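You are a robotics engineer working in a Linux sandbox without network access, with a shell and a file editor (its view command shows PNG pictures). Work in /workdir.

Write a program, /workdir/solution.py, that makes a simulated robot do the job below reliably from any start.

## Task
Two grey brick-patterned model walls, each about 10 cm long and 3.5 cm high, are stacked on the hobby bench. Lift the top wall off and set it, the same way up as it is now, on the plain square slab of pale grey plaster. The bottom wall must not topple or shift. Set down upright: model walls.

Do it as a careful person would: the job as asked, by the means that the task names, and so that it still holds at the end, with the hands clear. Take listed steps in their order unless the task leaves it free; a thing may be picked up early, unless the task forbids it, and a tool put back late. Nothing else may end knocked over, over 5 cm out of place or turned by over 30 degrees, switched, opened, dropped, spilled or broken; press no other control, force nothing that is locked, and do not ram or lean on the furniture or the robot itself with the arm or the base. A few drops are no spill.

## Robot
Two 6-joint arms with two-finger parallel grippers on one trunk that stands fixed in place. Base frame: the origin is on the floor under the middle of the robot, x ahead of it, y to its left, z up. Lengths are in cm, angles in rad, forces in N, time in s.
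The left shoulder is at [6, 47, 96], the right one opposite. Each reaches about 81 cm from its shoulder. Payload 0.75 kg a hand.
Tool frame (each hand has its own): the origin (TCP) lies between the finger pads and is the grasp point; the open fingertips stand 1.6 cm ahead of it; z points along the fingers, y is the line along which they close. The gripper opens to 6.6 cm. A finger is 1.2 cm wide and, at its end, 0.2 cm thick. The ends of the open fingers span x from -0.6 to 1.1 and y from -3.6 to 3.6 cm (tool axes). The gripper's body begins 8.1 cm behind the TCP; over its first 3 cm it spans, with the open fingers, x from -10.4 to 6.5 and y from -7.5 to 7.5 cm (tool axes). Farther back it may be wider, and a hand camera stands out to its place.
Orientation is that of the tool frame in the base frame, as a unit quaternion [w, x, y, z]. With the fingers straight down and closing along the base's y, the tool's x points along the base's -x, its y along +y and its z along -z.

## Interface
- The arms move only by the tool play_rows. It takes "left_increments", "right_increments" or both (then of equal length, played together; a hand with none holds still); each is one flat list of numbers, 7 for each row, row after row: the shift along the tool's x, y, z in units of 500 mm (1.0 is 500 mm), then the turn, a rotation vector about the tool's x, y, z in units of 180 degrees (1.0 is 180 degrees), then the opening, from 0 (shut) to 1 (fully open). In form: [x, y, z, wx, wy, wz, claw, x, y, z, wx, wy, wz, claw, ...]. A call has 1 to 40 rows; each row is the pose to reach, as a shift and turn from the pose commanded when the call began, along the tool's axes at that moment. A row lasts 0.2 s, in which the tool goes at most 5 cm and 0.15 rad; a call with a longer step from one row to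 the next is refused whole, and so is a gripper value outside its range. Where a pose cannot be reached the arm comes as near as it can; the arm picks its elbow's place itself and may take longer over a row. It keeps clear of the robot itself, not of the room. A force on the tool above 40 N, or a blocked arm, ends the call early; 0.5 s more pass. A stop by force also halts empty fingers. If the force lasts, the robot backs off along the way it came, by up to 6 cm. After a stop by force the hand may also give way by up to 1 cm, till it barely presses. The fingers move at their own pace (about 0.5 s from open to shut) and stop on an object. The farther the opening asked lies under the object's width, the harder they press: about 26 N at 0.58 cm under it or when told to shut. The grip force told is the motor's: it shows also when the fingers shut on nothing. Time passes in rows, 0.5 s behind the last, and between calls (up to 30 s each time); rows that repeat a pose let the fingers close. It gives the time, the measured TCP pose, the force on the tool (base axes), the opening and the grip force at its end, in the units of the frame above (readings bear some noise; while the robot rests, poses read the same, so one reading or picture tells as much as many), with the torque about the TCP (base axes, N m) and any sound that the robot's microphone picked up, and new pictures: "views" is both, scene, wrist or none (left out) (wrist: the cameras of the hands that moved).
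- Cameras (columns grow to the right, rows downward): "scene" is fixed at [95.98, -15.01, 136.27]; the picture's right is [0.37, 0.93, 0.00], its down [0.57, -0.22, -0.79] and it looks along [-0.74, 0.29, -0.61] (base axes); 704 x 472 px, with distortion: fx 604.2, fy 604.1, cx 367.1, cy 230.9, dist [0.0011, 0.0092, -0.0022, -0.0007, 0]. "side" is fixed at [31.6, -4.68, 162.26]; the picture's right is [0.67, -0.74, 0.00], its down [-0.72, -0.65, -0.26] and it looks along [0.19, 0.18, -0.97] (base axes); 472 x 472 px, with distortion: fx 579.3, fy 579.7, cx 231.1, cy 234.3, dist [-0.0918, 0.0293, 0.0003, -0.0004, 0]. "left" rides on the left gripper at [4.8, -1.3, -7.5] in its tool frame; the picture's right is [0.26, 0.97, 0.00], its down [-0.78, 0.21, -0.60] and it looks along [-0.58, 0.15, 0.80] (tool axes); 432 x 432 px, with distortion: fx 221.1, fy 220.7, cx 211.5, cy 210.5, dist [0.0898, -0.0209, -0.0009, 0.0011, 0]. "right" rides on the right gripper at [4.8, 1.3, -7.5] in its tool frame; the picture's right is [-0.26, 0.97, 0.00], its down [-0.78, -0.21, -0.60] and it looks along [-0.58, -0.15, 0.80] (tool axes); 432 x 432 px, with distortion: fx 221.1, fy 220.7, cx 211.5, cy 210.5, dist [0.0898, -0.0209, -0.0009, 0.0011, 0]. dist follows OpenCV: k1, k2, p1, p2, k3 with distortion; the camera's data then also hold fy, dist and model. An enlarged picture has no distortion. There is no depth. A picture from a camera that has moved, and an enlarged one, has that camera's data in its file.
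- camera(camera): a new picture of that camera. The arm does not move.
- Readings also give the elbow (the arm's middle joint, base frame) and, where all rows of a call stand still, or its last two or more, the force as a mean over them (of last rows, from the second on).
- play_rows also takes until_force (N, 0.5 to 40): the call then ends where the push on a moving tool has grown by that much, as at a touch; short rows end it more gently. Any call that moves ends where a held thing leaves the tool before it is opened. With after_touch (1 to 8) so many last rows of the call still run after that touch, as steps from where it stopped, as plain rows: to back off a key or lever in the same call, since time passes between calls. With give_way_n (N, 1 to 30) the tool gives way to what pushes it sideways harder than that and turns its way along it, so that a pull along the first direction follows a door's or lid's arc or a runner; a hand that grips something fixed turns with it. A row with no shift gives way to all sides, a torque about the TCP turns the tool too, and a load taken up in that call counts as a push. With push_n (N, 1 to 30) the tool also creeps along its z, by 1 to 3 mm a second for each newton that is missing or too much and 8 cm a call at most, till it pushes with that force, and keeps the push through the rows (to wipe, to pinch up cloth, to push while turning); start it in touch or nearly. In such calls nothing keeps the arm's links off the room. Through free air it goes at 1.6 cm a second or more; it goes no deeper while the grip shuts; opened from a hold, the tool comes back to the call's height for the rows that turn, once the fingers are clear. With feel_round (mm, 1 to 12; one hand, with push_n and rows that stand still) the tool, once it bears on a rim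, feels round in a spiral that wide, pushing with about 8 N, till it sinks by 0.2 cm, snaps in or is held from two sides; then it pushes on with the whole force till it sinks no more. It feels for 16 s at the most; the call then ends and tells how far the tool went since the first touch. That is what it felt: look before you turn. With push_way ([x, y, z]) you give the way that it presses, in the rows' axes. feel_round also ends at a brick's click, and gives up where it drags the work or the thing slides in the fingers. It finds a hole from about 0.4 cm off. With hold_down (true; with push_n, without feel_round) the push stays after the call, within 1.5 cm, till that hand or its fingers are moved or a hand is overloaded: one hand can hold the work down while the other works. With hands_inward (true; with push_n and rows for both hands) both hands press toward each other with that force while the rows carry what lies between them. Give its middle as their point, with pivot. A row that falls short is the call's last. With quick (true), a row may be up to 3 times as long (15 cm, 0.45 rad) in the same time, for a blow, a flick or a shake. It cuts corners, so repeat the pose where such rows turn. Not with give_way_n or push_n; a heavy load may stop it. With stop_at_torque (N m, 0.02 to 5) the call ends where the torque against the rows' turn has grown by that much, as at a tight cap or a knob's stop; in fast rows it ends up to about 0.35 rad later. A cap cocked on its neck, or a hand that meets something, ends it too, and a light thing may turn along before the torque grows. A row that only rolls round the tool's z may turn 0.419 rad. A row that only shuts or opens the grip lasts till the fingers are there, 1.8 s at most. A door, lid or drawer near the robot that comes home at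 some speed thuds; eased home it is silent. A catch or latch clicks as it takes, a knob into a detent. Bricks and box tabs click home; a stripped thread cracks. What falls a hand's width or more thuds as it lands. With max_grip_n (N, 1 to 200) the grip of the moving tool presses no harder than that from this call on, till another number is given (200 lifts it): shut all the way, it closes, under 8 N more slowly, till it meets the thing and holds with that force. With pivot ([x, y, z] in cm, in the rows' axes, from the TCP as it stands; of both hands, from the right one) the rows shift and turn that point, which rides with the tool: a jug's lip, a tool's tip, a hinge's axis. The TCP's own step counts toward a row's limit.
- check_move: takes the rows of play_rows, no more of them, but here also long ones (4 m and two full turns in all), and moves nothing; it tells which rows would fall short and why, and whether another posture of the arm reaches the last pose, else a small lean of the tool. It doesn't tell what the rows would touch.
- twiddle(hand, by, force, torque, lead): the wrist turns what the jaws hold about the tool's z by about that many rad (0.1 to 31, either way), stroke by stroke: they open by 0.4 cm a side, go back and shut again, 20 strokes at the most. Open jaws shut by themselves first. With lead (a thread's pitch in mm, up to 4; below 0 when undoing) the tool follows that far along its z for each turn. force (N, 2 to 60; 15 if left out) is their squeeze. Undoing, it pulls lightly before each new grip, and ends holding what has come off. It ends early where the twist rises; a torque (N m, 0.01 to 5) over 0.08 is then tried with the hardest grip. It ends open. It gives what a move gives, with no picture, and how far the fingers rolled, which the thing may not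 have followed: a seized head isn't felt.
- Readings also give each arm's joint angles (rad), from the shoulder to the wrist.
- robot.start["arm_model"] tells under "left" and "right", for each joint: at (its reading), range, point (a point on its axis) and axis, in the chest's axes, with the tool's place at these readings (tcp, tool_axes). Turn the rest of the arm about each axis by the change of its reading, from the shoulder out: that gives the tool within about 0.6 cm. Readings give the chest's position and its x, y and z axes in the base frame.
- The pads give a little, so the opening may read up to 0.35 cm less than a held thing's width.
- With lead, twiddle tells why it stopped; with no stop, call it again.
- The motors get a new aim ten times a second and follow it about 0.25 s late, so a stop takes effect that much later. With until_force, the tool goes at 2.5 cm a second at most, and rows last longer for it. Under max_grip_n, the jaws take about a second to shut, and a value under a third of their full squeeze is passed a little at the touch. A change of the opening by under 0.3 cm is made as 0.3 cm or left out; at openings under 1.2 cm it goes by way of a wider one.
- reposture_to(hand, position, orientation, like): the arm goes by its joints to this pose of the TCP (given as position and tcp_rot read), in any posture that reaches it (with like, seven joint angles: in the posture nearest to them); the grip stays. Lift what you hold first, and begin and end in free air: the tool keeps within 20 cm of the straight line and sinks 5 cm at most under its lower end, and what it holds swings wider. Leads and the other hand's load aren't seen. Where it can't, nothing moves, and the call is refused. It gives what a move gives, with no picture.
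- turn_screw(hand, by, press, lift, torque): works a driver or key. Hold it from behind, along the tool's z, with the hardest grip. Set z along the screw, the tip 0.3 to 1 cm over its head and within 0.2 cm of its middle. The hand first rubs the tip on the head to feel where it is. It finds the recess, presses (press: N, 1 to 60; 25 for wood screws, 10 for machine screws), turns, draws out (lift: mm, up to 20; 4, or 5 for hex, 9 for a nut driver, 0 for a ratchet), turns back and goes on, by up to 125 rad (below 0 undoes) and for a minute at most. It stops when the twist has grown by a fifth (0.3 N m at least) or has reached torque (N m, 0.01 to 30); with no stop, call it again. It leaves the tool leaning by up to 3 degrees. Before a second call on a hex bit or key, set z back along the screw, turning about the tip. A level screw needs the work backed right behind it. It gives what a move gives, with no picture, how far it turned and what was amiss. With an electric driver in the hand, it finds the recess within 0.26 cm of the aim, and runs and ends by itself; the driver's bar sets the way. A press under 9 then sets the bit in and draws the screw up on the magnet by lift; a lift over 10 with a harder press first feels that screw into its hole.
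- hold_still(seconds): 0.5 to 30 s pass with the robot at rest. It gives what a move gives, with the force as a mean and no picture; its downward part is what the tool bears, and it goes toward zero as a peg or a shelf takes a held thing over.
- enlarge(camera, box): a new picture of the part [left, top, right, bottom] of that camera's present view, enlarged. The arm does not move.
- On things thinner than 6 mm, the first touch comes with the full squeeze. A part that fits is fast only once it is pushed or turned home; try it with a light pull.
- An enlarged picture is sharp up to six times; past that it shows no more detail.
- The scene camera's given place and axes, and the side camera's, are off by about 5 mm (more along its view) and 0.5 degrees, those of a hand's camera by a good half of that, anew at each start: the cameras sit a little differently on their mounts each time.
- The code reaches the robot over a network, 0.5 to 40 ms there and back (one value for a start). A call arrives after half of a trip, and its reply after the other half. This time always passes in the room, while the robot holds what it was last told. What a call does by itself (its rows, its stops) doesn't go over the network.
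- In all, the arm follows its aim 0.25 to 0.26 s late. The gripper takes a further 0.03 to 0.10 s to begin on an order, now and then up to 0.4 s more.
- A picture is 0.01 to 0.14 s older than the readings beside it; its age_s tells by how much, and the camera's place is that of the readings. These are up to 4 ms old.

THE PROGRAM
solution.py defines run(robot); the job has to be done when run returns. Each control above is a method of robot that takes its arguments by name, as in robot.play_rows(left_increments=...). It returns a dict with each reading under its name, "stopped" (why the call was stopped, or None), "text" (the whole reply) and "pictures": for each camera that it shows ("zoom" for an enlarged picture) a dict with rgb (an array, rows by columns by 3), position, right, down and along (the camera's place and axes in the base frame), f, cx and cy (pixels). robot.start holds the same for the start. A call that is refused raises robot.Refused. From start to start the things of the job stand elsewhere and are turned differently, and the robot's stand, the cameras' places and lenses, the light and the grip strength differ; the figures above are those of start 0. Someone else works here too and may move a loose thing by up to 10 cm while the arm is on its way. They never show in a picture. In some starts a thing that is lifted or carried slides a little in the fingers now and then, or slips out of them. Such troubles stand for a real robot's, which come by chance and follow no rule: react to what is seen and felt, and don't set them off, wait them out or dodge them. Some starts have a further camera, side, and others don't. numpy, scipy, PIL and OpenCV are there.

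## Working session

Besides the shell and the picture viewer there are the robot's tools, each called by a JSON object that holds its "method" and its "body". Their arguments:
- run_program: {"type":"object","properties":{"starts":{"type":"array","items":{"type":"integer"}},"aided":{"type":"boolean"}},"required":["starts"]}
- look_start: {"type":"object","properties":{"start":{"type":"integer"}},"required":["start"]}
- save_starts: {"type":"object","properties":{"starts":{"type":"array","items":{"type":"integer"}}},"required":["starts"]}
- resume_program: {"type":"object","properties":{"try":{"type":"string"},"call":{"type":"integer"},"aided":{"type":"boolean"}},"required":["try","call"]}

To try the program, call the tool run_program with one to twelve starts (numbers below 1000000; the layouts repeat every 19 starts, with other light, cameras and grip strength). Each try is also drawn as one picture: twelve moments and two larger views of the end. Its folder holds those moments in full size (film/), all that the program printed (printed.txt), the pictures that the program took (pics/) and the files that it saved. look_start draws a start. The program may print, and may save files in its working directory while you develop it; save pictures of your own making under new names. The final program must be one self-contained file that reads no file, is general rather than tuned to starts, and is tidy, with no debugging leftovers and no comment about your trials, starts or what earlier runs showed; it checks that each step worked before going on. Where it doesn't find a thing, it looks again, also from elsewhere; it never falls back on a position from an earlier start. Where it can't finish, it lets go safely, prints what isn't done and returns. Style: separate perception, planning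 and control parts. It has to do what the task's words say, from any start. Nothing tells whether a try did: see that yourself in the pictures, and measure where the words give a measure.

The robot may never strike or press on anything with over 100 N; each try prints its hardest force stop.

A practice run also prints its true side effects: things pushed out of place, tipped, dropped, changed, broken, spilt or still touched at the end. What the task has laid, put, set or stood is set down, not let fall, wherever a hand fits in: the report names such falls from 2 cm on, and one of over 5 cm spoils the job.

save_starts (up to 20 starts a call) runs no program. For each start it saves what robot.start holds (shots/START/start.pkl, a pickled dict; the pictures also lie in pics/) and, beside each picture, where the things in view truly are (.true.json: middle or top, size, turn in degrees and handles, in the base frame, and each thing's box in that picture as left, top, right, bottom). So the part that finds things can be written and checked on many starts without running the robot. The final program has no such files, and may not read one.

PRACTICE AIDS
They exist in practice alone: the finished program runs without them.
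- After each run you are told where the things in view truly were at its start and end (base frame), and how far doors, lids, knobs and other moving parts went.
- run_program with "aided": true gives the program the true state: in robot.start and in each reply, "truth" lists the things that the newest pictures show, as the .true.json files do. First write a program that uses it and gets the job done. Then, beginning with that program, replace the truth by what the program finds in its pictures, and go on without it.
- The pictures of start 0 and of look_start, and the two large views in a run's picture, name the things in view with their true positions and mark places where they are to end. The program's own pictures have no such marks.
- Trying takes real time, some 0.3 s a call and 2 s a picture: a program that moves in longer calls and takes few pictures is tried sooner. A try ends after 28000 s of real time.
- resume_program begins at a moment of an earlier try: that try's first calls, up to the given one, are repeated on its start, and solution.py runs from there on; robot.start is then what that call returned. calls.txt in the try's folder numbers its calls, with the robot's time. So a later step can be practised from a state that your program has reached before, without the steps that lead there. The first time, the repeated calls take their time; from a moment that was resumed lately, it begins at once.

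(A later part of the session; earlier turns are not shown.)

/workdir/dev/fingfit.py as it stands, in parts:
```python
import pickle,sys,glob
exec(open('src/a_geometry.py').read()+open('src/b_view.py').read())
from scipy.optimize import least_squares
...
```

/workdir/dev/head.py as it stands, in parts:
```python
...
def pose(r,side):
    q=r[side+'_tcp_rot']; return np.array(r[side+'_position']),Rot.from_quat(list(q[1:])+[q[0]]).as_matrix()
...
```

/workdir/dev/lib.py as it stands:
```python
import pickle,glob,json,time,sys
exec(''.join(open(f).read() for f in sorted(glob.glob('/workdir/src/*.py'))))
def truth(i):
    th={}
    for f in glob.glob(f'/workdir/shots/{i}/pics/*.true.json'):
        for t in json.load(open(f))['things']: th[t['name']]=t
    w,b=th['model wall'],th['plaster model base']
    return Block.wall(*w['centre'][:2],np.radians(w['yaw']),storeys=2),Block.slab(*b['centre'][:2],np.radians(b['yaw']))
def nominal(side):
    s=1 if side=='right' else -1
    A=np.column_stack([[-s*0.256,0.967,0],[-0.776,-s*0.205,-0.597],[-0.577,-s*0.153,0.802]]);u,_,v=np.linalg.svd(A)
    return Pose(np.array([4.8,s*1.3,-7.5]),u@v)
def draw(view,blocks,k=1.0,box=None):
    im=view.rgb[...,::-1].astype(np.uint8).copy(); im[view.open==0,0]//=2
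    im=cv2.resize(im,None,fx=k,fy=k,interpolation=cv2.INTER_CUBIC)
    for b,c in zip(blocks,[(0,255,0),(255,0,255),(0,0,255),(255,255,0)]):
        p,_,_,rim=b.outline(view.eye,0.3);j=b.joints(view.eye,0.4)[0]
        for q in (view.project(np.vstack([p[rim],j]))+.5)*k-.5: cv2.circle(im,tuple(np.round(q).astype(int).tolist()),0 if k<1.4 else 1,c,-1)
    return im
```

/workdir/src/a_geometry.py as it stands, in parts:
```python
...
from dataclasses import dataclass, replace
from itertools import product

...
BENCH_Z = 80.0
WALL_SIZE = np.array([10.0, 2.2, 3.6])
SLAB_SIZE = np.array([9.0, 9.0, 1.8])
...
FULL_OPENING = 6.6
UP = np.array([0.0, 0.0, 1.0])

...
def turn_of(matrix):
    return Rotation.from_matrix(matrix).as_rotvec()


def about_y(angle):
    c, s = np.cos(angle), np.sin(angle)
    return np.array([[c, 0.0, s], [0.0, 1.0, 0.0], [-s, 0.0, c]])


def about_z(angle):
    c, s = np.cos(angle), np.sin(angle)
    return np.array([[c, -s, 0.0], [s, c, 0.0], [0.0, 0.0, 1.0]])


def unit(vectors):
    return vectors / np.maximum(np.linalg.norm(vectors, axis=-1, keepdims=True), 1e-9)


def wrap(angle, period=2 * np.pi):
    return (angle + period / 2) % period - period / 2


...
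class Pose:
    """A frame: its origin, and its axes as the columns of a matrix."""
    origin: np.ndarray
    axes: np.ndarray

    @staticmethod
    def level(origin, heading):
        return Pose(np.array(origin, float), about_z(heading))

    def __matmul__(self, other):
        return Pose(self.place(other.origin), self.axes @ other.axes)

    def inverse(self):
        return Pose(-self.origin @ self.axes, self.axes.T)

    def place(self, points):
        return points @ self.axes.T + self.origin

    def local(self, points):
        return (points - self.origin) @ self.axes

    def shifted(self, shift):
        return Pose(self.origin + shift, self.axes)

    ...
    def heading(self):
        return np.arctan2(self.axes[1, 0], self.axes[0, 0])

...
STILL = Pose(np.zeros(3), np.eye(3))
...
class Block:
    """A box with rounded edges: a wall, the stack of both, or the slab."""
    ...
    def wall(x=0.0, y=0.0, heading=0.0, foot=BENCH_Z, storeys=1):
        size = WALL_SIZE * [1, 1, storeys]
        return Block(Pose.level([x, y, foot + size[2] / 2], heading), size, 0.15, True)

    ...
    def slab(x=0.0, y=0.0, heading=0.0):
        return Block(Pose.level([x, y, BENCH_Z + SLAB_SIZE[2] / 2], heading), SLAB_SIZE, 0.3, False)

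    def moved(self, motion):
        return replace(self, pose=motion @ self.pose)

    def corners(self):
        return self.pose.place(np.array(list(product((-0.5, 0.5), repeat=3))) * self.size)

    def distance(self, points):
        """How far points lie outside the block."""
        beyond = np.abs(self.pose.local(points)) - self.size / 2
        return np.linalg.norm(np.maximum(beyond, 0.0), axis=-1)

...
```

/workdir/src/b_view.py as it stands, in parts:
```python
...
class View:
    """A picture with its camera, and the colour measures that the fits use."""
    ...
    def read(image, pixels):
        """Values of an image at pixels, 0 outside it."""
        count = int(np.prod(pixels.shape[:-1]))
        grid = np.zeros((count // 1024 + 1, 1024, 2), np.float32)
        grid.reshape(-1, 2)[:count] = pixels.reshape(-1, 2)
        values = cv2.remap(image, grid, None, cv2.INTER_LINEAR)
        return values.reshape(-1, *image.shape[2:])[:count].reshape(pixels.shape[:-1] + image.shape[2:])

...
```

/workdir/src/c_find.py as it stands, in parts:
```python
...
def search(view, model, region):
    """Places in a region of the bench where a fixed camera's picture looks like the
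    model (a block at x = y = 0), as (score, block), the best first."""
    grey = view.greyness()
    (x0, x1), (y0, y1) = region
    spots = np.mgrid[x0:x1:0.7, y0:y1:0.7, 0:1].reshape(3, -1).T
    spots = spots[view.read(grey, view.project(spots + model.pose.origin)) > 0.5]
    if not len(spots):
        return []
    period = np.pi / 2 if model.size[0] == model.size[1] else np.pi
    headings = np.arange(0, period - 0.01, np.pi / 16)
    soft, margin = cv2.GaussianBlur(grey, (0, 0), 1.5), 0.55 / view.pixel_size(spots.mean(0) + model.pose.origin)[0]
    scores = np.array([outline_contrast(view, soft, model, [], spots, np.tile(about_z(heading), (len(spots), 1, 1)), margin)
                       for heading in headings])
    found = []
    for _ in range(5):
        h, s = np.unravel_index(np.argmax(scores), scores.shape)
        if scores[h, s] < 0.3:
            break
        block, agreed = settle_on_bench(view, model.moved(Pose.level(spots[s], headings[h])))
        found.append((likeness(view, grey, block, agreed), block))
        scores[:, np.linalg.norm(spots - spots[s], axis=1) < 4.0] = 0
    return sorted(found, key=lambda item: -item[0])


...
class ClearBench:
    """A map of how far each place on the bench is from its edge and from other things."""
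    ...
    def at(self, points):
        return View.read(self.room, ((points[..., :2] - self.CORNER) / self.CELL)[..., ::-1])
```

View /workdir/start0/pics/000_scene.png

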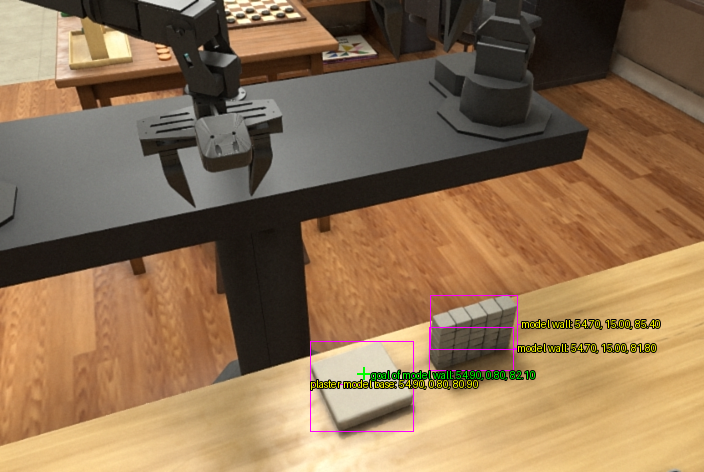

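```bash
cd /workdir && python3 -c "
import pickle,numpy as np
s=pickle.load(open('shots/0/start.pkl','rb'))
print(s.keys()); print(s['arm_model']); print(s['text'])
for i in range(19):
    s=pickle.load(open(f'shots/{i}/start.pkl','rb'))
    print(i,s['left_position'],s['left_tcp_rot'],s['right_position'],s['right_tcp_rot'],s['chest position'],s['pictures']['scene']['position'],s['pictures']['side']['position'])
"; ls runs; ls runs/004_start0 runs/004_start0/*; cat runs/004_start0/calls.txt | head -30
```

```text
dict_keys(['stopped', 'text', 'time', 'left_position', 'left_tcp_rot', 'left_wrist_force', 'left_moment', 'left_grip_width', 'left_finger_force', 'left_joint angles', 'left_elbow', 'right_position', 'right_tcp_rot', 'right_wrist_force', 'right_moment', 'right_grip_width', 'right_finger_force', 'right_joint angles', 'right_elbow', 'chest position', 'chest axes', 'pictures', 'arm_model'])
{'left': {'at': [0.86603, 0.06458, 0.0, 1.37689, -0.00035, 1.71147, 0.86341], 'range': [[-3.05433, 3.05433], [-1.81514, 1.22173], [0.0, 0.0], [0.03491, 3.10669], [-3.05433, 3.05433], [-1.8326, 2.19911], [-3.05433, 3.05433]], 'point': [[6.0, 47.0, -4.8], [6.0, 47.0, 0.0], [6.0, 47.0, 0.0], [11.1, 41.0, 29.55], [23.95, 25.89, 32.14], [30.38, 18.34, 33.43], [30.3, 18.43, 22.95]], 'axis': [[0.0, 0.0, -1.0], [0.7618, 0.6479, 0.0], [0.0, 0.0, 0.0], [0.7618, 0.6479, 0.0], [-0.6424, 0.7554, -0.1291], [0.7617, 0.6479, 0.0003], [0.007, -0.0087, 0.9999]], 'slides': [False, False, False, False, False, False, False], 'tcp': [30.24, 18.51, 13.45], 'tool_axes': [[-1.0, 0.0018, 0.0063], [0.0018, 1.0, 0.0087], [-0.0063, 0.0087, -0.9999]]}, 'right': {'at': [0.93602, 0.44349, 0.0, 1.25489, -0.00017, 1.45735, 0.93427], 'range': [[-3.05433, 3.05433], [-1.81514, 1.22173], [0.0, 0.0], [0.03491, 3.10669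], [-3.05433, 3.05433], [-1.8326, 2.19911], [-3.05433, 3.05433]], 'point': [[6.0, -47.0, -4.81], [6.0, -47.0, 0.0], [6.0, -47.0, 0.0], [16.82, -32.3, 24.54], [28.59, -16.33, 21.99], [34.47, -8.34, 20.72], [34.38, -8.46, 10.25]], 'axis': [[0.0, 0.0, 1.0], [-0.8052, 0.593, 0.0], [0.0, 0.0, 0.0], [-0.8052, 0.593, 0.0], [0.5881, 0.7987, -0.1274], [-0.8052, 0.593, -0.0001], [-0.0084, -0.0115, -0.9999]], 'slides': [False, False, False, False, False, False, False], 'tcp': [34.31, -8.57, 0.75], 'tool_axes': [[-1.0, -0.0009, 0.0076], [-0.001, 0.9999, -0.0115], [-0.0076, -0.0115, -0.9999]]}}
time: 0.0
left_position: [30.25, 18.51, 109.44]
left_tcp_rot: [-0.004, 0.001, 1.0, 0.004]
left_wrist_force: [-0.1, -1.0, -0.3]
left_moment: [-0.03, -0.04, 0.0]
left_grip_width: 6.6
left_finger_force: 0.0
left_joint angles: [0.866, 0.065, 0.0, 1.377, 0.0, 1.712, 0.864]
left_elbow: [11.11, 41.02, 125.61]
right_position: [34.31, -8.56, 96.73]
right_tcp_rot: [-0.004, 0.0, 1.0, -0.006]
right_wrist_force: [0.8, 0.4, 0.4]
right_moment: [0.0, 0.05, 0.01]
right_grip_width: 6.6
right_finger_force: 0.0
right_joint angles: [0.935, 0.443, 0.0, 1.255, 0.0, 1.457, 0.934]
right_elbow: [16.8, -32.31, 120.52]
chest position: [-0.01, 0.0, 96.0]
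chest axes: [[1.0, -0.0002, 0.0], [0.0002, 1.0, 0.0], [0.0, 0.0, 1.0]]
0 [30.25, 18.51, 109.44] [-0.004, 0.001, 1.0, 0.004] [34.31, -8.56, 96.73] [-0.004, 0.0, 1.0, -0.006] [-0.01, 0.0, 96.0] [ 95.98 -15.01 136.27] [ 31.6   -4.68 162.26]
1 [37.6, 18.36, 101.78] [-0.003, 0.001, 1.0, 0.003] [32.09, -14.92, 101.41] [-0.004, 0.0, 1.0, -0.004] [0.0, 0.01, 96.01] [ 97.68  18.73 145.65] [ 1.8600e+01 -7.0000e-02  1.6244e+02]
2 [30.96, 17.31, 108.39] [-0.004, 0.001, 1.0, 0.005] [34.04, -9.55, 100.15] [-0.004, -0.001, 1.0, -0.006] [0.0, -0.02, 96.0] [ 25.25  62.27 129.19] [  5.56   3.33 192.01]
3 [35.09, 22.78, 102.7] [-0.004, 0.0, 1.0, 0.003] [32.69, -13.61, 102.0] [-0.003, 0.0, 1.0, -0.005] [-0.0, -0.01, 96.0] [ 80.84  27.49 150.96] [ 25.33 -10.76 159.54]
4 [33.45, 70.78, 102.06] [-0.015, 0.0, 1.0, -0.012] [33.13, -12.5, 103.21] [-0.003, 0.0, 1.0, -0.004] [-0.02, 0.02, 95.99] [ 72.19 107.06 142.75] [ 90.45  29.18 183.05]
5 [30.15, 74.29, 104.46] [-0.013, 0.0, 1.0, -0.013] [34.49, -7.56, 96.75] [-0.004, 0.0, 1.0, -0.005] [0.02, 0.0, 96.01] [ 29.44 -75.43 156.02] [ 76.64  41.28 218.71]
6 [31.39, 16.46, 106.26] [-0.003, 0.0, 1.0, 0.004] [30.99, -17.16, 105.74] [-0.004, -0.001, 1.0, -0.003] [0.01, -0.0, 96.0] [ 99.43  29.07 136.6 ] [ 20.45  -5.92 202.26]
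7 [33.64, 10.99, 101.19] [-0.004, 0.001, 1.0, 0.005] [27.01, -10.59, 106.25] [-0.003, -0.001, 1.0, -0.005] [0.0, 0.02, 95.99] [ 21.52 -42.56 150.32] [ 60.93  16.21 165.42]
8 [30.91, 73.36, 100.18] [-0.014, 0.0, 1.0, -0.013] [33.42, -11.8, 105.35] [-0.004, 0.0, 1.0, -0.005] [-0.0, -0.02, 95.99] [108.26  28.71 171.28] [ 76.15  36.75 222.91]
9 [37.47, 18.56, 100.32] [-0.004, 0.001, 1.0, 0.004] [37.41, -18.72, 101.38] [-0.005, 0.0, 1.0, -0.004] [0.0, 0.01, 95.99] [ 96.49  19.17 151.51] [4.0460e+01 1.3000e-01 1.6964e+02]
10 [37.57, 18.41, 99.08] [-0.004, 0.001, 1.0, 0.004] [38.28, -16.8, 96.89] [-0.004, -0.001, 1.0, -0.004] [0.01, -0.0, 96.01] [ 41.88  55.7  141.23] [ 21.44  -0.67 162.76]
11 [37.87, 31.24, 107.88] [-0.005, 0.0, 1.0, 0.003] [34.35, -8.33, 104.03] [-0.004, -0.001, 1.0, -0.005] [-0.0, -0.01, 96.01] [ 88.71  44.08 146.15] [ 11.57  -5.45 193.95]
12 [35.45, 67.94, 95.44] [-0.015, 0.0, 1.0, -0.01] [31.57, -16.08, 109.84] [-0.003, -0.001, 1.0, -0.003] [0.02, -0.01, 96.0] [ 30.35 -39.71 168.69] [ 29.18  25.28 190.8 ]
13 [35.53, 68.16, 101.64] [-0.016, 0.0, 1.0, -0.01] [36.74, -20.03, 104.48] [-0.003, -0.001, 1.0, -0.003] [-0.0, 0.01, 96.0] [104.29   4.62 174.34] [ 13.35  26.65 185.45]
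14 [39.47, 13.75, 96.82] [-0.003, 0.002, 1.0, 0.004] [37.07, -19.43, 102.17] [-0.004, 0.0, 1.0, -0.003] [0.01, 0.01, 96.0] [ 92.9   15.04 147.97] [ 38.12  -1.42 202.36]
15 [30.77, 17.66, 108.42] [-0.003, 0.0, 1.0, 0.004] [26.89, -10.89, 107.06] [-0.003, -0.001, 1.0, -0.006] [0.01, 0.0, 96.0] [ 88.69  24.97 143.87] [ 25.78   5.9  162.99]
16 [34.18, 69.58, 96.14] [-0.017, 0.001, 1.0, -0.011] [30.79, -17.62, 108.59] [-0.001, 0.0, 1.0, -0.004] [0.0, -0.01, 95.99] [113.81  25.52 170.92] [ 33.64  22.1  192.82]
17 [32.27, 72.17, 103.06] [-0.014, 0.0, 1.0, -0.013] [32.1, -14.82, 104.75] [-0.004, 0.0, 1.0, -0.004] [-0.01, -0.02, 96.01] [ 30.93 -83.32 163.7 ] [ 64.03  39.48 190.08]
18 [33.52, 70.95, 106.94] [-0.015, 0.0, 1.0, -0.012] [33.18, -12.26, 102.2] [-0.004, -0.001, 1.0, -0.005] [-0.01, 0.01, 96.01] [ 78.02 130.2  168.17] [ 70.45  46.09 186.59]
002_start3
003_start3
003_start5
004_start0
004_start1
004_start10
004_start15
004_start3
004_start6
004_start7
004_start9
runs/004_start0/calls.txt
runs/004_start0/film.png
runs/004_start0/log.pkl
runs/004_start0/printed.txt
runs/004_start0/solution.py

runs/004_start0:
calls.txt
film
film.png
log.pkl
pics
printed.txt
solution.py

runs/004_start0/film:
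00_0s.png
01_6s.png
02_11s.png
03_11s.png
04_16s.png
05_21s.png
06_26s.png
07_32s.png
08_37s.png
09_37s.png
10_42s.png
11_44s.png

runs/004_start0/pics:
000_left.json
000_left.png
000_right.json
000_right.png
000_scene.json
000_scene.png
000_side.json
000_side.png
004_left.json
004_left.png
008_left.json
008_left.png
011_left.json
011_left.png
014_left.json
014_left.png
020_right.json
020_right.png
024_right.json
024_right.png
027_right.json
027_right.png
030_right.json
030_right.png
035_left.json
035_left.png
039_left.json
039_left.png
042_left.json
042_left.png
045_left.json
045_left.png
049_left.json
049_left.png
056_right.json
056_right.png
060_right.json
060_right.png
063_right.json
063_right.png
1 2.5 s play_rows
2 3.3 s play_rows
3 4.0 s play_rows
4 4.0 s camera
5 4.9 s play_rows
6 5.6 s play_rows
7 5.6 s camera
8 6.5 s play_rows
9 7.2 s play_rows
10 7.3 s camera
11 8.2 s play_rows
12 8.9 s play_rows
13 8.9 s camera
14 10.6 s play_rows
15 13.0 s play_rows
16 13.7 s play_rows
17 14.4 s play_rows
18 14.4 s camera
19 15.3 s play_rows
20 16.0 s play_rows
21 16.1 s camera
22 17.0 s play_rows
23 17.7 s play_rows
24 17.7 s camera
25 18.6 s play_rows
26 19.3 s play_rows
27 19.4 s camera
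28 21.1 s play_rows
29 23.6 s play_rows
30 24.3 s play_rows
```

```bash
cd /workdir && python3 - <<'EOF'
s=open('src/a_geometry.py').read()
s=s.replace('''def about_y(angle):
    c, s = np.cos(angle), np.sin(angle)
    return np.array([[c, 0.0, s], [0.0, 1.0, 0.0], [-s, 0.0, c]])


def about_z(angle):
    c, s = np.cos(angle), np.sin(angle)
    return np.array([[c, -s, 0.0], [s, c, 0.0], [0.0, 0.0, 1.0]])
''','''def about(axis, angle):
    """Rotation matrix about a unit axis; an array of angles gives an array of matrices."""
    skew = np.cross(np.eye(3), axis)
    angle = np.asarray(angle, float)[..., None, None]
    return np.eye(3) + np.sin(angle) * skew + (1 - np.cos(angle)) * (skew @ skew)
''')
s=s.replace('UP = np.array([0.0, 0.0, 1.0])','AHEAD, LEFT, UP = np.eye(3)')
s=s.replace('''    """A frame: its origin, and its axes as the columns of a matrix."""''','''    """A frame, or an array of frames: its origin, and its axes as the columns of a matrix."""''')
s=s.replace('about_z(heading))','about(UP, heading))')
s=s.replace('''        return Pose(self.place(other.origin), self.axes @ other.axes)
''','''        return Pose(self.origin + (self.axes @ other.origin[..., None])[..., 0], self.axes @ other.axes)

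    def __getitem__(self, index):
        return Pose(self.origin[index], self.axes[index])
''')
s=s.replace('''    def place(self, points):
        return points @ self.axes.T + self.origin
''','''    def place(self, points):
        if self.origin.ndim == 1:
            return points @ self.axes.T + self.origin
        return points @ np.swapaxes(self.axes, -1, -2) + self.origin[..., None, :]
''')
s=s.replace("np.arctan2(self.axes[1, 0], self.axes[0, 0])","np.arctan2(self.axes[..., 1, 0], self.axes[..., 0, 0])")
s=s.replace('''    def corners(self):''','''    def at(self, pose):
        return replace(self, pose=pose)

    @property
    def top(self):
        return self.corners()[:, 2].max()

    def corners(self):''')
s+='''

class Chain:
    """Kinematics of one arm, with the lengths taken from the robot's model of it.
    The six joints are: yaw, shoulder, elbow, forearm roll, wrist pitch, hand roll."""
    MOVING = [0, 1, 3, 4, 5, 6]

    def __init__(self, start, side):
        model = start["arm_model"][side]
        shoulder, elbow, wrist = np.array(model["point"])[[1, 3, 5]]
        self.shoulder = shoulder + start["chest position"]
        self.upper, self.fore, self.hand = np.linalg.norm(
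            [elbow - shoulder, wrist - elbow, model["tcp"] - wrist], axis=1)
        self.sign = np.sign(model["axis"][0][2])
        upper = (elbow - shoulder) @ about(UP, self.sign * model["at"][0])
        self.crook = np.arctan2(upper[0], upper[2]) - model["at"][1]
        self.limits = np.array(model["range"])[self.MOVING]

    def wrist(self, tool):
        return tool.origin - self.hand * tool.axes[..., 2]

    def slack(self, tool):
        """How much farther the arm could stretch with the tool in this pose."""
        return self.upper + self.fore - np.linalg.norm(self.wrist(tool) - self.shoulder, axis=-1)

    def drawn_in(self, tool, slack):
        """The pose, moved toward the shoulder if need be so that this much slack is left."""
        outward = unit((self.wrist(tool) - self.shoulder) * [1, 1, 0])
        while self.slack(tool) < slack and (self.wrist(tool) - self.shoulder) @ outward > 1:
            tool = tool.shifted(-0.02 * outward)
        return tool

    def joints(self, tool):
        x, y, z = np.moveaxis(self.wrist(tool) - self.shoulder, -1, 0)
        span = np.minimum(np.sqrt(x * x + y * y + z * z), self.upper + self.fore - 1e-6)
        heading, slope = np.arctan2(y, x), np.arctan2(np.hypot(x, y), z)
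        excess = (self.upper ** 2 - self.fore ** 2) / span
        upper = slope - np.arccos((span + excess) / (2 * self.upper)) - self.crook
        fore = slope + np.arccos((span - excess) / (2 * self.fore))
        hand = about(LEFT, -fore) @ about(UP, -heading) @ tool.axes
        return np.stack([self.sign * heading, upper, fore - upper,
                         self.sign * np.arctan2(hand[..., 1, 2], hand[..., 0, 2]),
                         np.arccos(np.clip(hand[..., 2, 2], -1, 1)),
                         self.sign * np.arctan2(hand[..., 2, 1], -hand[..., 2, 0])], -1)

    def elbow(self, joints):
        axes = about(UP, self.sign * joints[0]) @ about(LEFT, joints[1] + self.crook)
        return self.shoulder + self.upper * axes[:, 2]

    def tool(self, joints):
        yaw, shoulder, elbow, roll, pitch, spin = joints
        fore = about(UP, self.sign * yaw) @ about(LEFT, shoulder + elbow)
        axes = fore @ about(UP, self.sign * roll) @ about(LEFT, pitch) @ about(UP, self.sign * spin)
        return Pose(self.elbow(joints) + self.fore * fore[:, 2] + self.hand * axes[:, 2], axes)
'''
open('src/a_geometry.py','w').write(s)
s=open('src/c_find.py').read()
s=s.replace('about_z(heading)','about(UP, heading)')
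open('src/c_find.py','w').write(s)
EOF
cat > dev/test_chain.py <<'EOF'
exec(open('/workdir/dev/lib.py').read())
np.set_printoptions(suppress=True,precision=4,linewidth=170)
for i in range(8):
    s=pickle.load(open(f'shots/{i}/start.pkl','rb'))
    for side in('left','right'):
        c=Chain(s,side);q=np.array(s[side+'_joint angles'])[c.MOVING];t=c.tool(q)
        w,x,y,z=s[side+'_tcp_rot'];R=Rotation.from_quat([x,y,z,w]).as_matrix()
        cam=View(s['pictures'][side]).camera;m=t.inverse()@cam
        print(i,side,c.upper,c.fore,c.hand,round(c.crook,4),t.origin-s[side+'_position'],turn_of(t.axes@R.T),abs(c.joints(t)-q).max().round(6),m.origin,turn_of(m.axes@nominal(side).axes.T))
print(s['pictures']['left'].keys(),s['pictures']['left']['position'],s['pictures']['left']['right'])
EOF
python3 dev/test_chain.py
```

```text
0 left 30.581244251992104 30.004139714379413 19.981213676851564 0.1959 [-0.0327  0.0048 -0.0192] [ 0.0014  0.     -0.    ] 0.0 [ 4.9751 -1.2837 -7.5018] [ 0.002  -0.0013  0.0006]
0 right 30.583884645348768 30.00327482125909 19.971965351462032 0.196 [ 0.0252 -0.0334  0.0425] [ 0.0012 -0.      0.001 ] 0.0 [ 4.7946  1.2161 -7.603 ] [0.0016 0.0001 0.0009]
1 left 30.583363124417826 30.003434803368766 19.970913849896803 0.1959 [-0.0107 -0.0206  0.0707] [-0.0004  0.0002 -0.002 ] 0.0 [ 4.9005 -1.3169 -7.4463] [-0.0026  0.001  -0.0018]
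1 right 30.581296571597484 29.998128274944087 19.9714471183237 0.1959 [-0.02    0.0478  0.0587] [0.0012 0.0001 0.0008] 0.0 [ 4.7403  1.2146 -7.5415] [-0.0006  0.0004  0.0014]
2 left 30.588197070111864 30.00284986463786 19.97166743163925 0.1959 [-0.0449 -0.0429  0.0062] [0.0003 0.0006 0.    ] 0.0 [ 4.7167 -1.3499 -7.4476] [-0.0008 -0.0013 -0.002 ]
2 right 30.58323887360526 29.99923165682748 19.98202191971573 0.1959 [-0.049  -0.0159 -0.048 ] [-0.0011  0.0019  0.002 ] 0.0 [ 4.7607  1.3345 -7.6295] [-0.0033 -0.0008  0.0013]
3 left 30.585970640148076 29.994999583263876 19.971467146907358 0.1961 [-0.0397 -0.0115 -0.0383] [ 0.0032  0.0031 -0.002 ] 0.0 [ 4.9008 -1.3489 -7.4971] [ 0.0015 -0.0018 -0.0014]
3 right 30.580969572595308 29.998243281899022 19.971206773753057 0.1959 [ 0.0111 -0.0229 -0.0149] [-0.0002 -0.0004  0.0001] 0.0 [ 4.7831  1.3263 -7.5823] [-0.0012 -0.0005  0.0008]
4 left 30.58289227656534 29.99521461833537 19.974248421404997 0.196 [-0.0769  0.029  -0.016 ] [-0.0003  0.0011 -0.0002] 0.0 [ 4.7081 -1.4339 -7.4807] [-0.0003 -0.0027 -0.0015]
4 right 30.58290535577024 30.003721435848586 19.98154398438719 0.1958 [-0.0154 -0.0038 -0.0168] [-0.0017  0.0017  0.002 ] 0.0 [ 4.8104  1.3491 -7.6135] [-0.001  -0.0008  0.0005]
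5 left 30.588653124974304 30.00062332685772 19.973542500017366 0.196 [ 0.0081  0.0019 -0.0085] [-0.      0.001  -0.0011] 0.0 [ 4.7109 -1.213  -7.4648] [-0.0003 -0.0013  0.0003]
5 right 30.58126877681827 30.005586146582772 19.971725013127934 0.1958 [ 0.034  -0.0139  0.0069] [ 0.0003  0.0015 -0.0002] 0.0 [ 4.9363  1.3293 -7.5799] [-0.0004 -0.0017  0.0006]
6 left 30.59039391704527 29.99526796012998 19.97121428456467 0.196 [-0.0065 -0.0287  0.0627] [-0.      0.0007 -0.002 ] 0.0 [ 4.7507 -1.1511 -7.4353] [-0.0004  0.0007 -0.001 ]
6 right 30.585043730555626 30.001328303926808 19.971452125471497 0.1961 [0.0007 0.0133 0.0057] [-0.0014  0.0009  0.0001] 0.0 [ 4.8954  1.2601 -7.5707] [0.0006 0.0002 0.0012]
7 left 30.58259308822586 30.00782231352352 19.97181263681392 0.1957 [-0.0328  0.0082  0.0106] [-0.0006  0.0018 -0.0009] 0.0 [ 4.7668 -1.1717 -7.4745] [ 0.0008 -0.0018 -0.0013]
7 right 30.585096043661526 30.000381664238876 19.971304414083722 0.1959 [ 0.0118  0.0042 -0.0696] [-0.0007  0.0002  0.    ] 0.0 [ 4.9368  1.2235 -7.6426] [-0.0003 -0.0018  0.0016]
dict_keys(['position', 'right', 'down', 'along', 'f', 'cx', 'cy', 'fy', 'dist', 'model', 'age_s', 'rgb']) [ 28.91   9.77 108.71] [-0.2542  0.9671  0.0106]
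```

```bash
cd /workdir && cat > src/e_plan.py <<'EOF'


# ================================================================== planning

TILTS = np.radians(np.arange(30, 61, 3))
OFFSETS = np.array([0.0, 0.7, 1.4, 2.1])
SKEWS = np.radians([0, 2, -2, 4, -4, 6, -6, 9, -9, 12, -12, 15, -15, 19, -19, 24, -24])
PAD_AHEAD = 1.2
LEAST_SLACK = 0.3
CARRY_GAP = 1.4

# Points on the hand, in the tool frame: the open fingers, and the front of the gripper's body.
FINGER_POINTS = np.array([[x, side * y, z] for side in (-1, 1)
                          for x, y, z in ((0.8, 3.6, 1.8), (1.3, 4.8, -1.0), (1.8, 5.5, -4.5))])
BODY_POINTS = np.array([[x, y, z] for y in (-7.5, -3.75, 0.0, 3.75, 7.5)
                        for x, z in ((2.0, -8.1), (6.5, -8.1), (6.5, -11.1))])
WALL_LINE = np.linspace(-0.42, 0.42, 5)[:, None] * WALL_SIZE[0] * AHEAD
HALF_TURN = Pose.level(np.zeros(3), np.pi)


def hold(tilt, offset, skew=0.0):
    """The tool in the wall's frame: it points along the wall and down, closes across it,
    and its pads meet at half the wall's height, `offset` short of the middle."""
    axes = about(UP, skew) @ about(LEFT, np.pi - tilt)
    return Pose(-np.multiply.outer(offset, AHEAD) - PAD_AHEAD * axes[..., 2], axes)


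def excess(value, free, scale):
    return (np.maximum(value - free, 0.0) / scale) ** 2


def strain(arm, tools, obstacles):
    """What each of these tool poses costs in reach, joint travel and nearness to things."""
    read = arm.as_read(tools)
    slack = arm.chain.slack(read)
    cost = np.full(slack.shape, np.inf)
    near = slack >= LEAST_SLACK
    tools, slack, joints = tools[near], slack[near], arm.chain.joints(read[near])
    travel = np.minimum(joints - arm.chain.limits[:, 0], arm.chain.limits[:, 1] - joints)[:, [0, 1, 3, 4, 5]].min(1)
    body = tools.place(BODY_POINTS)
    room = body[..., 2].min(1) - BENCH_Z
    for block in obstacles:
        room = np.minimum(room, block.distance(np.concatenate([body, tools.place(FINGER_POINTS)], 1)).min(1))
    total = (excess(-slack, -3.0, 1.6) + excess(-joints[:, 4], -0.6, 0.2) + excess(np.abs(joints[:, 3]), 1.9, 0.3)
             + excess(-travel, -0.5, 0.2) + excess(-room, -2.5, 0.8))
    cost[near] = np.where((travel > 0.15) & (joints[:, 4] > 0.2) & (room > 1.0), total, np.inf)
    return cost


def crowding(walls, obstacles, bench=None):
    """What each of these poses of the wall costs in nearness to things and to the bench's edge."""
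    line = walls.place(WALL_LINE)
    room = np.full(line.shape[:-2], 10.0) if bench is None else bench.at(line).min(-1)
    for block in obstacles:
        flat = line * [1, 1, 0] + block.pose.origin[2] * UP
        room = np.minimum(room, block.distance(flat).min(-1))
    return np.where(room > 2.0, excess(-room, -5.0, 1.4), np.inf)


def slab_places(world):
    """Poses of the wall on the slab, with their costs: best in the middle and across the corners."""
    steps = np.array([0.0, -0.6, 0.6, -1.2, 1.2])
    x, y, heading = (a.ravel() for a in np.meshgrid(steps, steps, np.radians(np.arange(-180, 180, 4))))
    middle = world.slab.pose.origin + (SLAB_SIZE[2] + WALL_SIZE[2]) / 2 * UP
    walls = Pose.level(middle + np.column_stack([x, y, 0 * x]), heading)
    askew = wrap(heading - world.slab.pose.heading - np.pi / 4, np.pi / 2)
    cost = 2.0 * (x * x + y * y) + 0.8 * askew ** 2 + np.minimum(crowding(walls, [world.base]), 6.0)
    return walls, cost


def bench_places(world):
    """Poses of the wall on the clear bench between the arms, with their costs."""
    x, y, heading = np.mgrid[46:68:1.0, -24:24:1.2, -np.pi:np.pi - 0.01:np.pi / 18].reshape(3, -1)
    walls = Pose.level(np.column_stack([x, y, 0 * x + BENCH_Z + WALL_SIZE[2] / 2]), heading)
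    cost = crowding(walls, [world.base, world.slab], world.bench)
    return walls[np.isfinite(cost)], cost[np.isfinite(cost)]


@dataclass(frozen=True, eq=False)
class Grasp:
    """Which arm takes the wall, from which end, and the tool's pose in the wall's frame."""
    arm: object
    far_end: bool
    tilt: float
    offset: float
    skew: float

    def tool(self, wall):
        return (wall @ HALF_TURN if self.far_end else wall) @ hold(self.tilt, self.offset, self.skew)


def grip_cost(tilt, offset):
    return ((tilt - np.radians(39)) / np.radians(14)) ** 2 + 0.6 * offset ** 2


def best_grasps(arm, world):
    """For each tilt and offset, the cheapest way for this arm to take the wall, with its cost."""
    stacked = world.wall.pose.origin[2] > world.base.top
    obstacles = [block for block in (world.base, world.slab) if block.distance(world.wall.pose.origin) > 2.5]
    ends, skews = np.meshgrid([False, True], SKEWS)
    ends, skews = ends.ravel(), skews.ravel()
    found = []
    for tilt, offset in product(TILTS, OFFSETS):
        tools = world.wall.pose @ Pose.level(np.zeros((len(ends), 3)), np.pi * ends) @ hold(tilt, offset + 0 * skews, skews)
        cost = strain(arm, tools, obstacles) + np.abs(skews) / (0.05 if stacked else 0.1)
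        best = np.argmin(cost)
        if np.isfinite(cost[best]):
            found.append((cost[best] + grip_cost(tilt, offset), Grasp(arm, ends[best], tilt, offset, skews[best])))
    return sorted(found, key=lambda item: item[0])


def onward_costs(arm, world, walls):
    """What it costs this arm to take the wall from each of these poses to the slab."""
    places, costs = slab_places(world)
    best = np.full(len(walls.origin), np.inf)
    for tilt, offset in product(TILTS[1::2], OFFSETS[::2]):
        finish = (costs + strain(arm, places @ hold(tilt, offset), [world.base])).min() + grip_cost(tilt, offset)
        for end, skew in product((STILL, HALF_TURN), (0.0, -0.2, 0.2) if np.isfinite(finish) else ()):
            tools = walls @ end @ hold(tilt, offset, skew)
            best = np.minimum(best, finish + abs(skew) / 0.1 + strain(arm, tools, [world.base, world.slab]))
    return best


class Destinations:
    """Where an arm can leave the wall: on the slab, or on the bench for the other arm."""
    RELAY_COST = 9.0

    def __init__(self, arm, partner, world):
        self.arm, self.partner, self.world = arm, partner, world
        self.on_slab = slab_places(world)

    @cached_property
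    def on_bench(self):
        walls, costs = bench_places(self.world)
        reached = self.arm.chain.slack(walls @ hold(TILTS[-1], OFFSETS[-1])) > -3.0
        walls, costs = walls[reached], costs[reached]
        costs = costs + self.RELAY_COST + onward_costs(self.partner, self.world, walls)
        return walls[np.isfinite(costs)], costs[np.isfinite(costs)]

    def best(self, held):
        """The cost and the wall's pose, given the tool's pose in the wall's frame."""
        options = [self.cheapest(*self.on_slab, held, [self.world.base])]
        if options[0][0] > self.RELAY_COST:
            options.append(self.cheapest(*self.on_bench, held, [self.world.base, self.world.slab]))
        return min(options, key=lambda option: option[0])

    def cheapest(self, walls, costs, held, obstacles):
        if not len(costs):
            return np.inf, None
        costs = costs + strain(self.arm, walls @ held, obstacles)
        return costs.min(), walls[np.argmin(costs)]


def choose_grasp(arms, world):
    """The grasp that begins the cheapest way to the slab, or None."""
    least, choice = np.inf, None
    for arm, partner in (arms, arms[::-1]):
        destinations = Destinations(arm, partner, world)
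        for cost, grasp in best_grasps(arm, world):
            if cost < least:
                cost += destinations.best(hold(grasp.tilt, grasp.offset))[0]
                if cost < least:
                    least, choice = cost, grasp
    return choice
EOF
sed -i 's/^from itertools import product/from functools import cached_property\nfrom itertools import product/' src/a_geometry.py
cat > dev/test_plan.py <<'EOF'
exec(open('/workdir/dev/lib.py').read())
from types import SimpleNamespace as NS
np.set_printoptions(suppress=True,precision=1,linewidth=170)
for i in range(19):
    s=pickle.load(open(f'shots/{i}/start.pkl','rb'));v=View(s['pictures']['scene']);T=truth(i)
    B=[search(v,m,((44,76),(-45,45)))[0] for m in(Block.wall(storeys=2),Block.slab())]
    v.camera=v.camera.shifted(T[0].pose.origin-B[0][1].pose.origin);d=Pose(T[0].pose.origin-B[0][1].pose.origin,np.eye(3))
    m=ClearBench([(v,[b.moved(d) for _,b in B])])
    x,y=T[0].pose.origin[:2];h=T[0].pose.heading
    w=NS(wall=Block.wall(x,y,h,83.6),base=Block.wall(x,y,h),slab=T[1],bench=m)
    arms=[NS(side=k,chain=Chain(s,k),as_read=lambda t:t) for k in('left','right')]
    t0=time.time();out=f'{i} wall {x},{y} slab {T[1].pose.origin[:2]}'
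    for leg in range(2):
        g=choose_grasp(arms,w)
        if g is None: out+=' NONE';break
        o=arms[g.arm is arms[0]];H=hold(g.tilt,g.offset);c,p=Destinations(g.arm,o,w).best(H)
        out+=f' | {g.arm.side} tilt {np.degrees(g.tilt):.0f} off {g.offset} skew {np.degrees(g.skew):.0f} slack {g.arm.chain.slack(g.tool(w.wall.pose)):.1f} -> {p.origin} hd {np.degrees(p.heading):.0f} slack {g.arm.chain.slack(p@H):.1f} c {c:.1f}'
        w.wall=w.wall.at(p)
        if p.origin[2]>83:break
    print(out,'%.1fs'%(time.time()-t0))
EOF
python3 dev/test_plan.py
```

```text
0 wall 54.7,15.0 slab [54.9  0.8] | left tilt 39 off 0.0 skew 0 slack 8.1 -> [54.9  0.8 83.6] hd -32 slack 6.2 c 0.5 0.0s
1 wall 51.9,5.0 slab [62.9 -4.4] | right tilt 48 off 0.7 skew 0 slack 2.4 -> [62.9 -4.4 83.6] hd 56 slack 4.7 c 1.5 0.2s
2 wall 61.7,15.0 slab [53.5  0.2] | left tilt 45 off 0.7 skew 0 slack 2.4 -> [53.5  0.2 83.6] hd -72 slack 7.3 c 0.3 0.0s
3 wall 58.0,11.2 slab [56.6 -2.8] | left tilt 42 off 0.7 skew 0 slack 4.3 -> [56.6 -2.8 83.6] hd -40 slack 4.3 c 1.4 0.1s
4 wall 58.0,7.0 slab [ 65.1 -11.2] | right tilt 54 off 1.4 skew -24 slack 2.3 -> [ 65.1 -11.2  83.6] hd 4 slack 7.3 c 0.7 0.2s
5 wall 67.2,15.0 slab [58.6 -2.8] | left tilt 51 off 0.7 skew 19 slack 2.5 -> [58.6 -2.8 83.6] hd -64 slack 3.9 c 2.2 0.1s
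6 wall 53.9,15.0 slab [ 55.9 -15.6] | left tilt 36 off 0.7 skew 0 slack 8.7 -> [52.   0.  81.8] hd -90 slack 3.4 c 14.3 | right tilt 42 off 0.0 skew 0 slack 4.1 -> [ 55.9 -15.6  83.6] hd 64 slack 13.0 c 0.1 0.5s
7 wall 58.0,5.0 slab [63.1 -8.8] | right tilt 57 off 1.4 skew -15 slack 2.6 -> [63.1 -8.8 83.6] hd 60 slack 8.4 c 0.8 0.2s
8 wall 58.0,16.1 slab [65.9 -8. ] | left tilt 45 off 0.7 skew 0 slack 6.2 -> [52.  -3.6 81.8] hd -90 slack 2.8 c 16.2 | right tilt 42 off 0.7 skew 0 slack 6.4 -> [65.9 -8.  83.6] hd 40 slack 3.7 c 1.6 0.6s
9 wall 63.0,14.8 slab [ 60.6 -15.4] | left tilt 39 off 1.4 skew 6 slack 2.0 -> [56.   2.4 81.8] hd -90 slack 2.3 c 23.9 | right tilt 42 off 0.7 skew -15 slack 2.5 -> [ 60.6 -15.4  83.6] hd 0 slack 9.7 c 0.0 0.4s
10 wall 58.0,12.7 slab [ 58.1 -12.4] | left tilt 36 off 0.7 skew 0 slack 4.1 -> [52.   0.  81.8] hd -90 slack 3.4 c 13.8 | right tilt 42 off 0.0 skew 0 slack 4.1 -> [ 58.1 -12.4  83.6] hd 64 slack 9.7 c 0.1 0.5s
11 wall 58.0,23.7 slab [59.8  1.5] | left tilt 42 off 0.0 skew 0 slack 7.5 -> [59.8  1.5 83.6] hd -48 slack 4.0 c 1.5 0.1s
12 wall 58.0,3.4 slab [ 64.2 -19.3] | right tilt 54 off 0.7 skew -15 slack 2.6 -> [ 64.2 -19.3  83.6] hd 56 slack 10.7 c 0.1 0.2s
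13 wall 58.0,5.0 slab [ 60.7 -20.2] | right tilt 57 off 1.4 skew -15 slack 2.6 -> [ 60.7 -20.2  83.6] hd 64 slack 13.3 c 0.0 0.2s
14 wall 53.9,10.0 slab [ 58.6 -10.6] | right tilt 57 off 1.4 skew -15 slack 2.7 -> [ 58.6 -10.6  83.6] hd 4 slack 12.1 c 0.1 0.2s
15 wall 58.0,12.8 slab [55.4  0. ] | left tilt 39 off 0.0 skew 0 slack 4.3 -> [55.4  0.  83.6] hd -52 slack 5.4 c 0.7 0.0s
16 wall 63.1,10.0 slab [ 64.7 -19.4] | left tilt 51 off 0.7 skew 9 slack 2.4 -> [52.  -1.2 81.8] hd -90 slack 5.1 c 14.2 | right tilt 42 off 0.0 skew 0 slack 4.7 -> [ 64.7 -19.4  83.6] hd 52 slack 7.9 c 0.2 0.7s
17 wall 58.0,14.9 slab [ 64.3 -12.9] | left tilt 45 off 0.0 skew 0 slack 5.7 -> [51.  -3.6 81.8] hd -90 slack 3.2 c 13.9 | right tilt 39 off 0.0 skew 0 slack 6.4 -> [ 64.3 -12.9  83.6] hd 20 slack 5.9 c 0.6 0.7s
18 wall 53.7,10.0 slab [ 60.4 -13.8] | right tilt 54 off 1.4 skew -15 slack 2.3 -> [ 60.4 -13.8  83.6] hd 64 slack 11.4 c 0.0 0.2s
```

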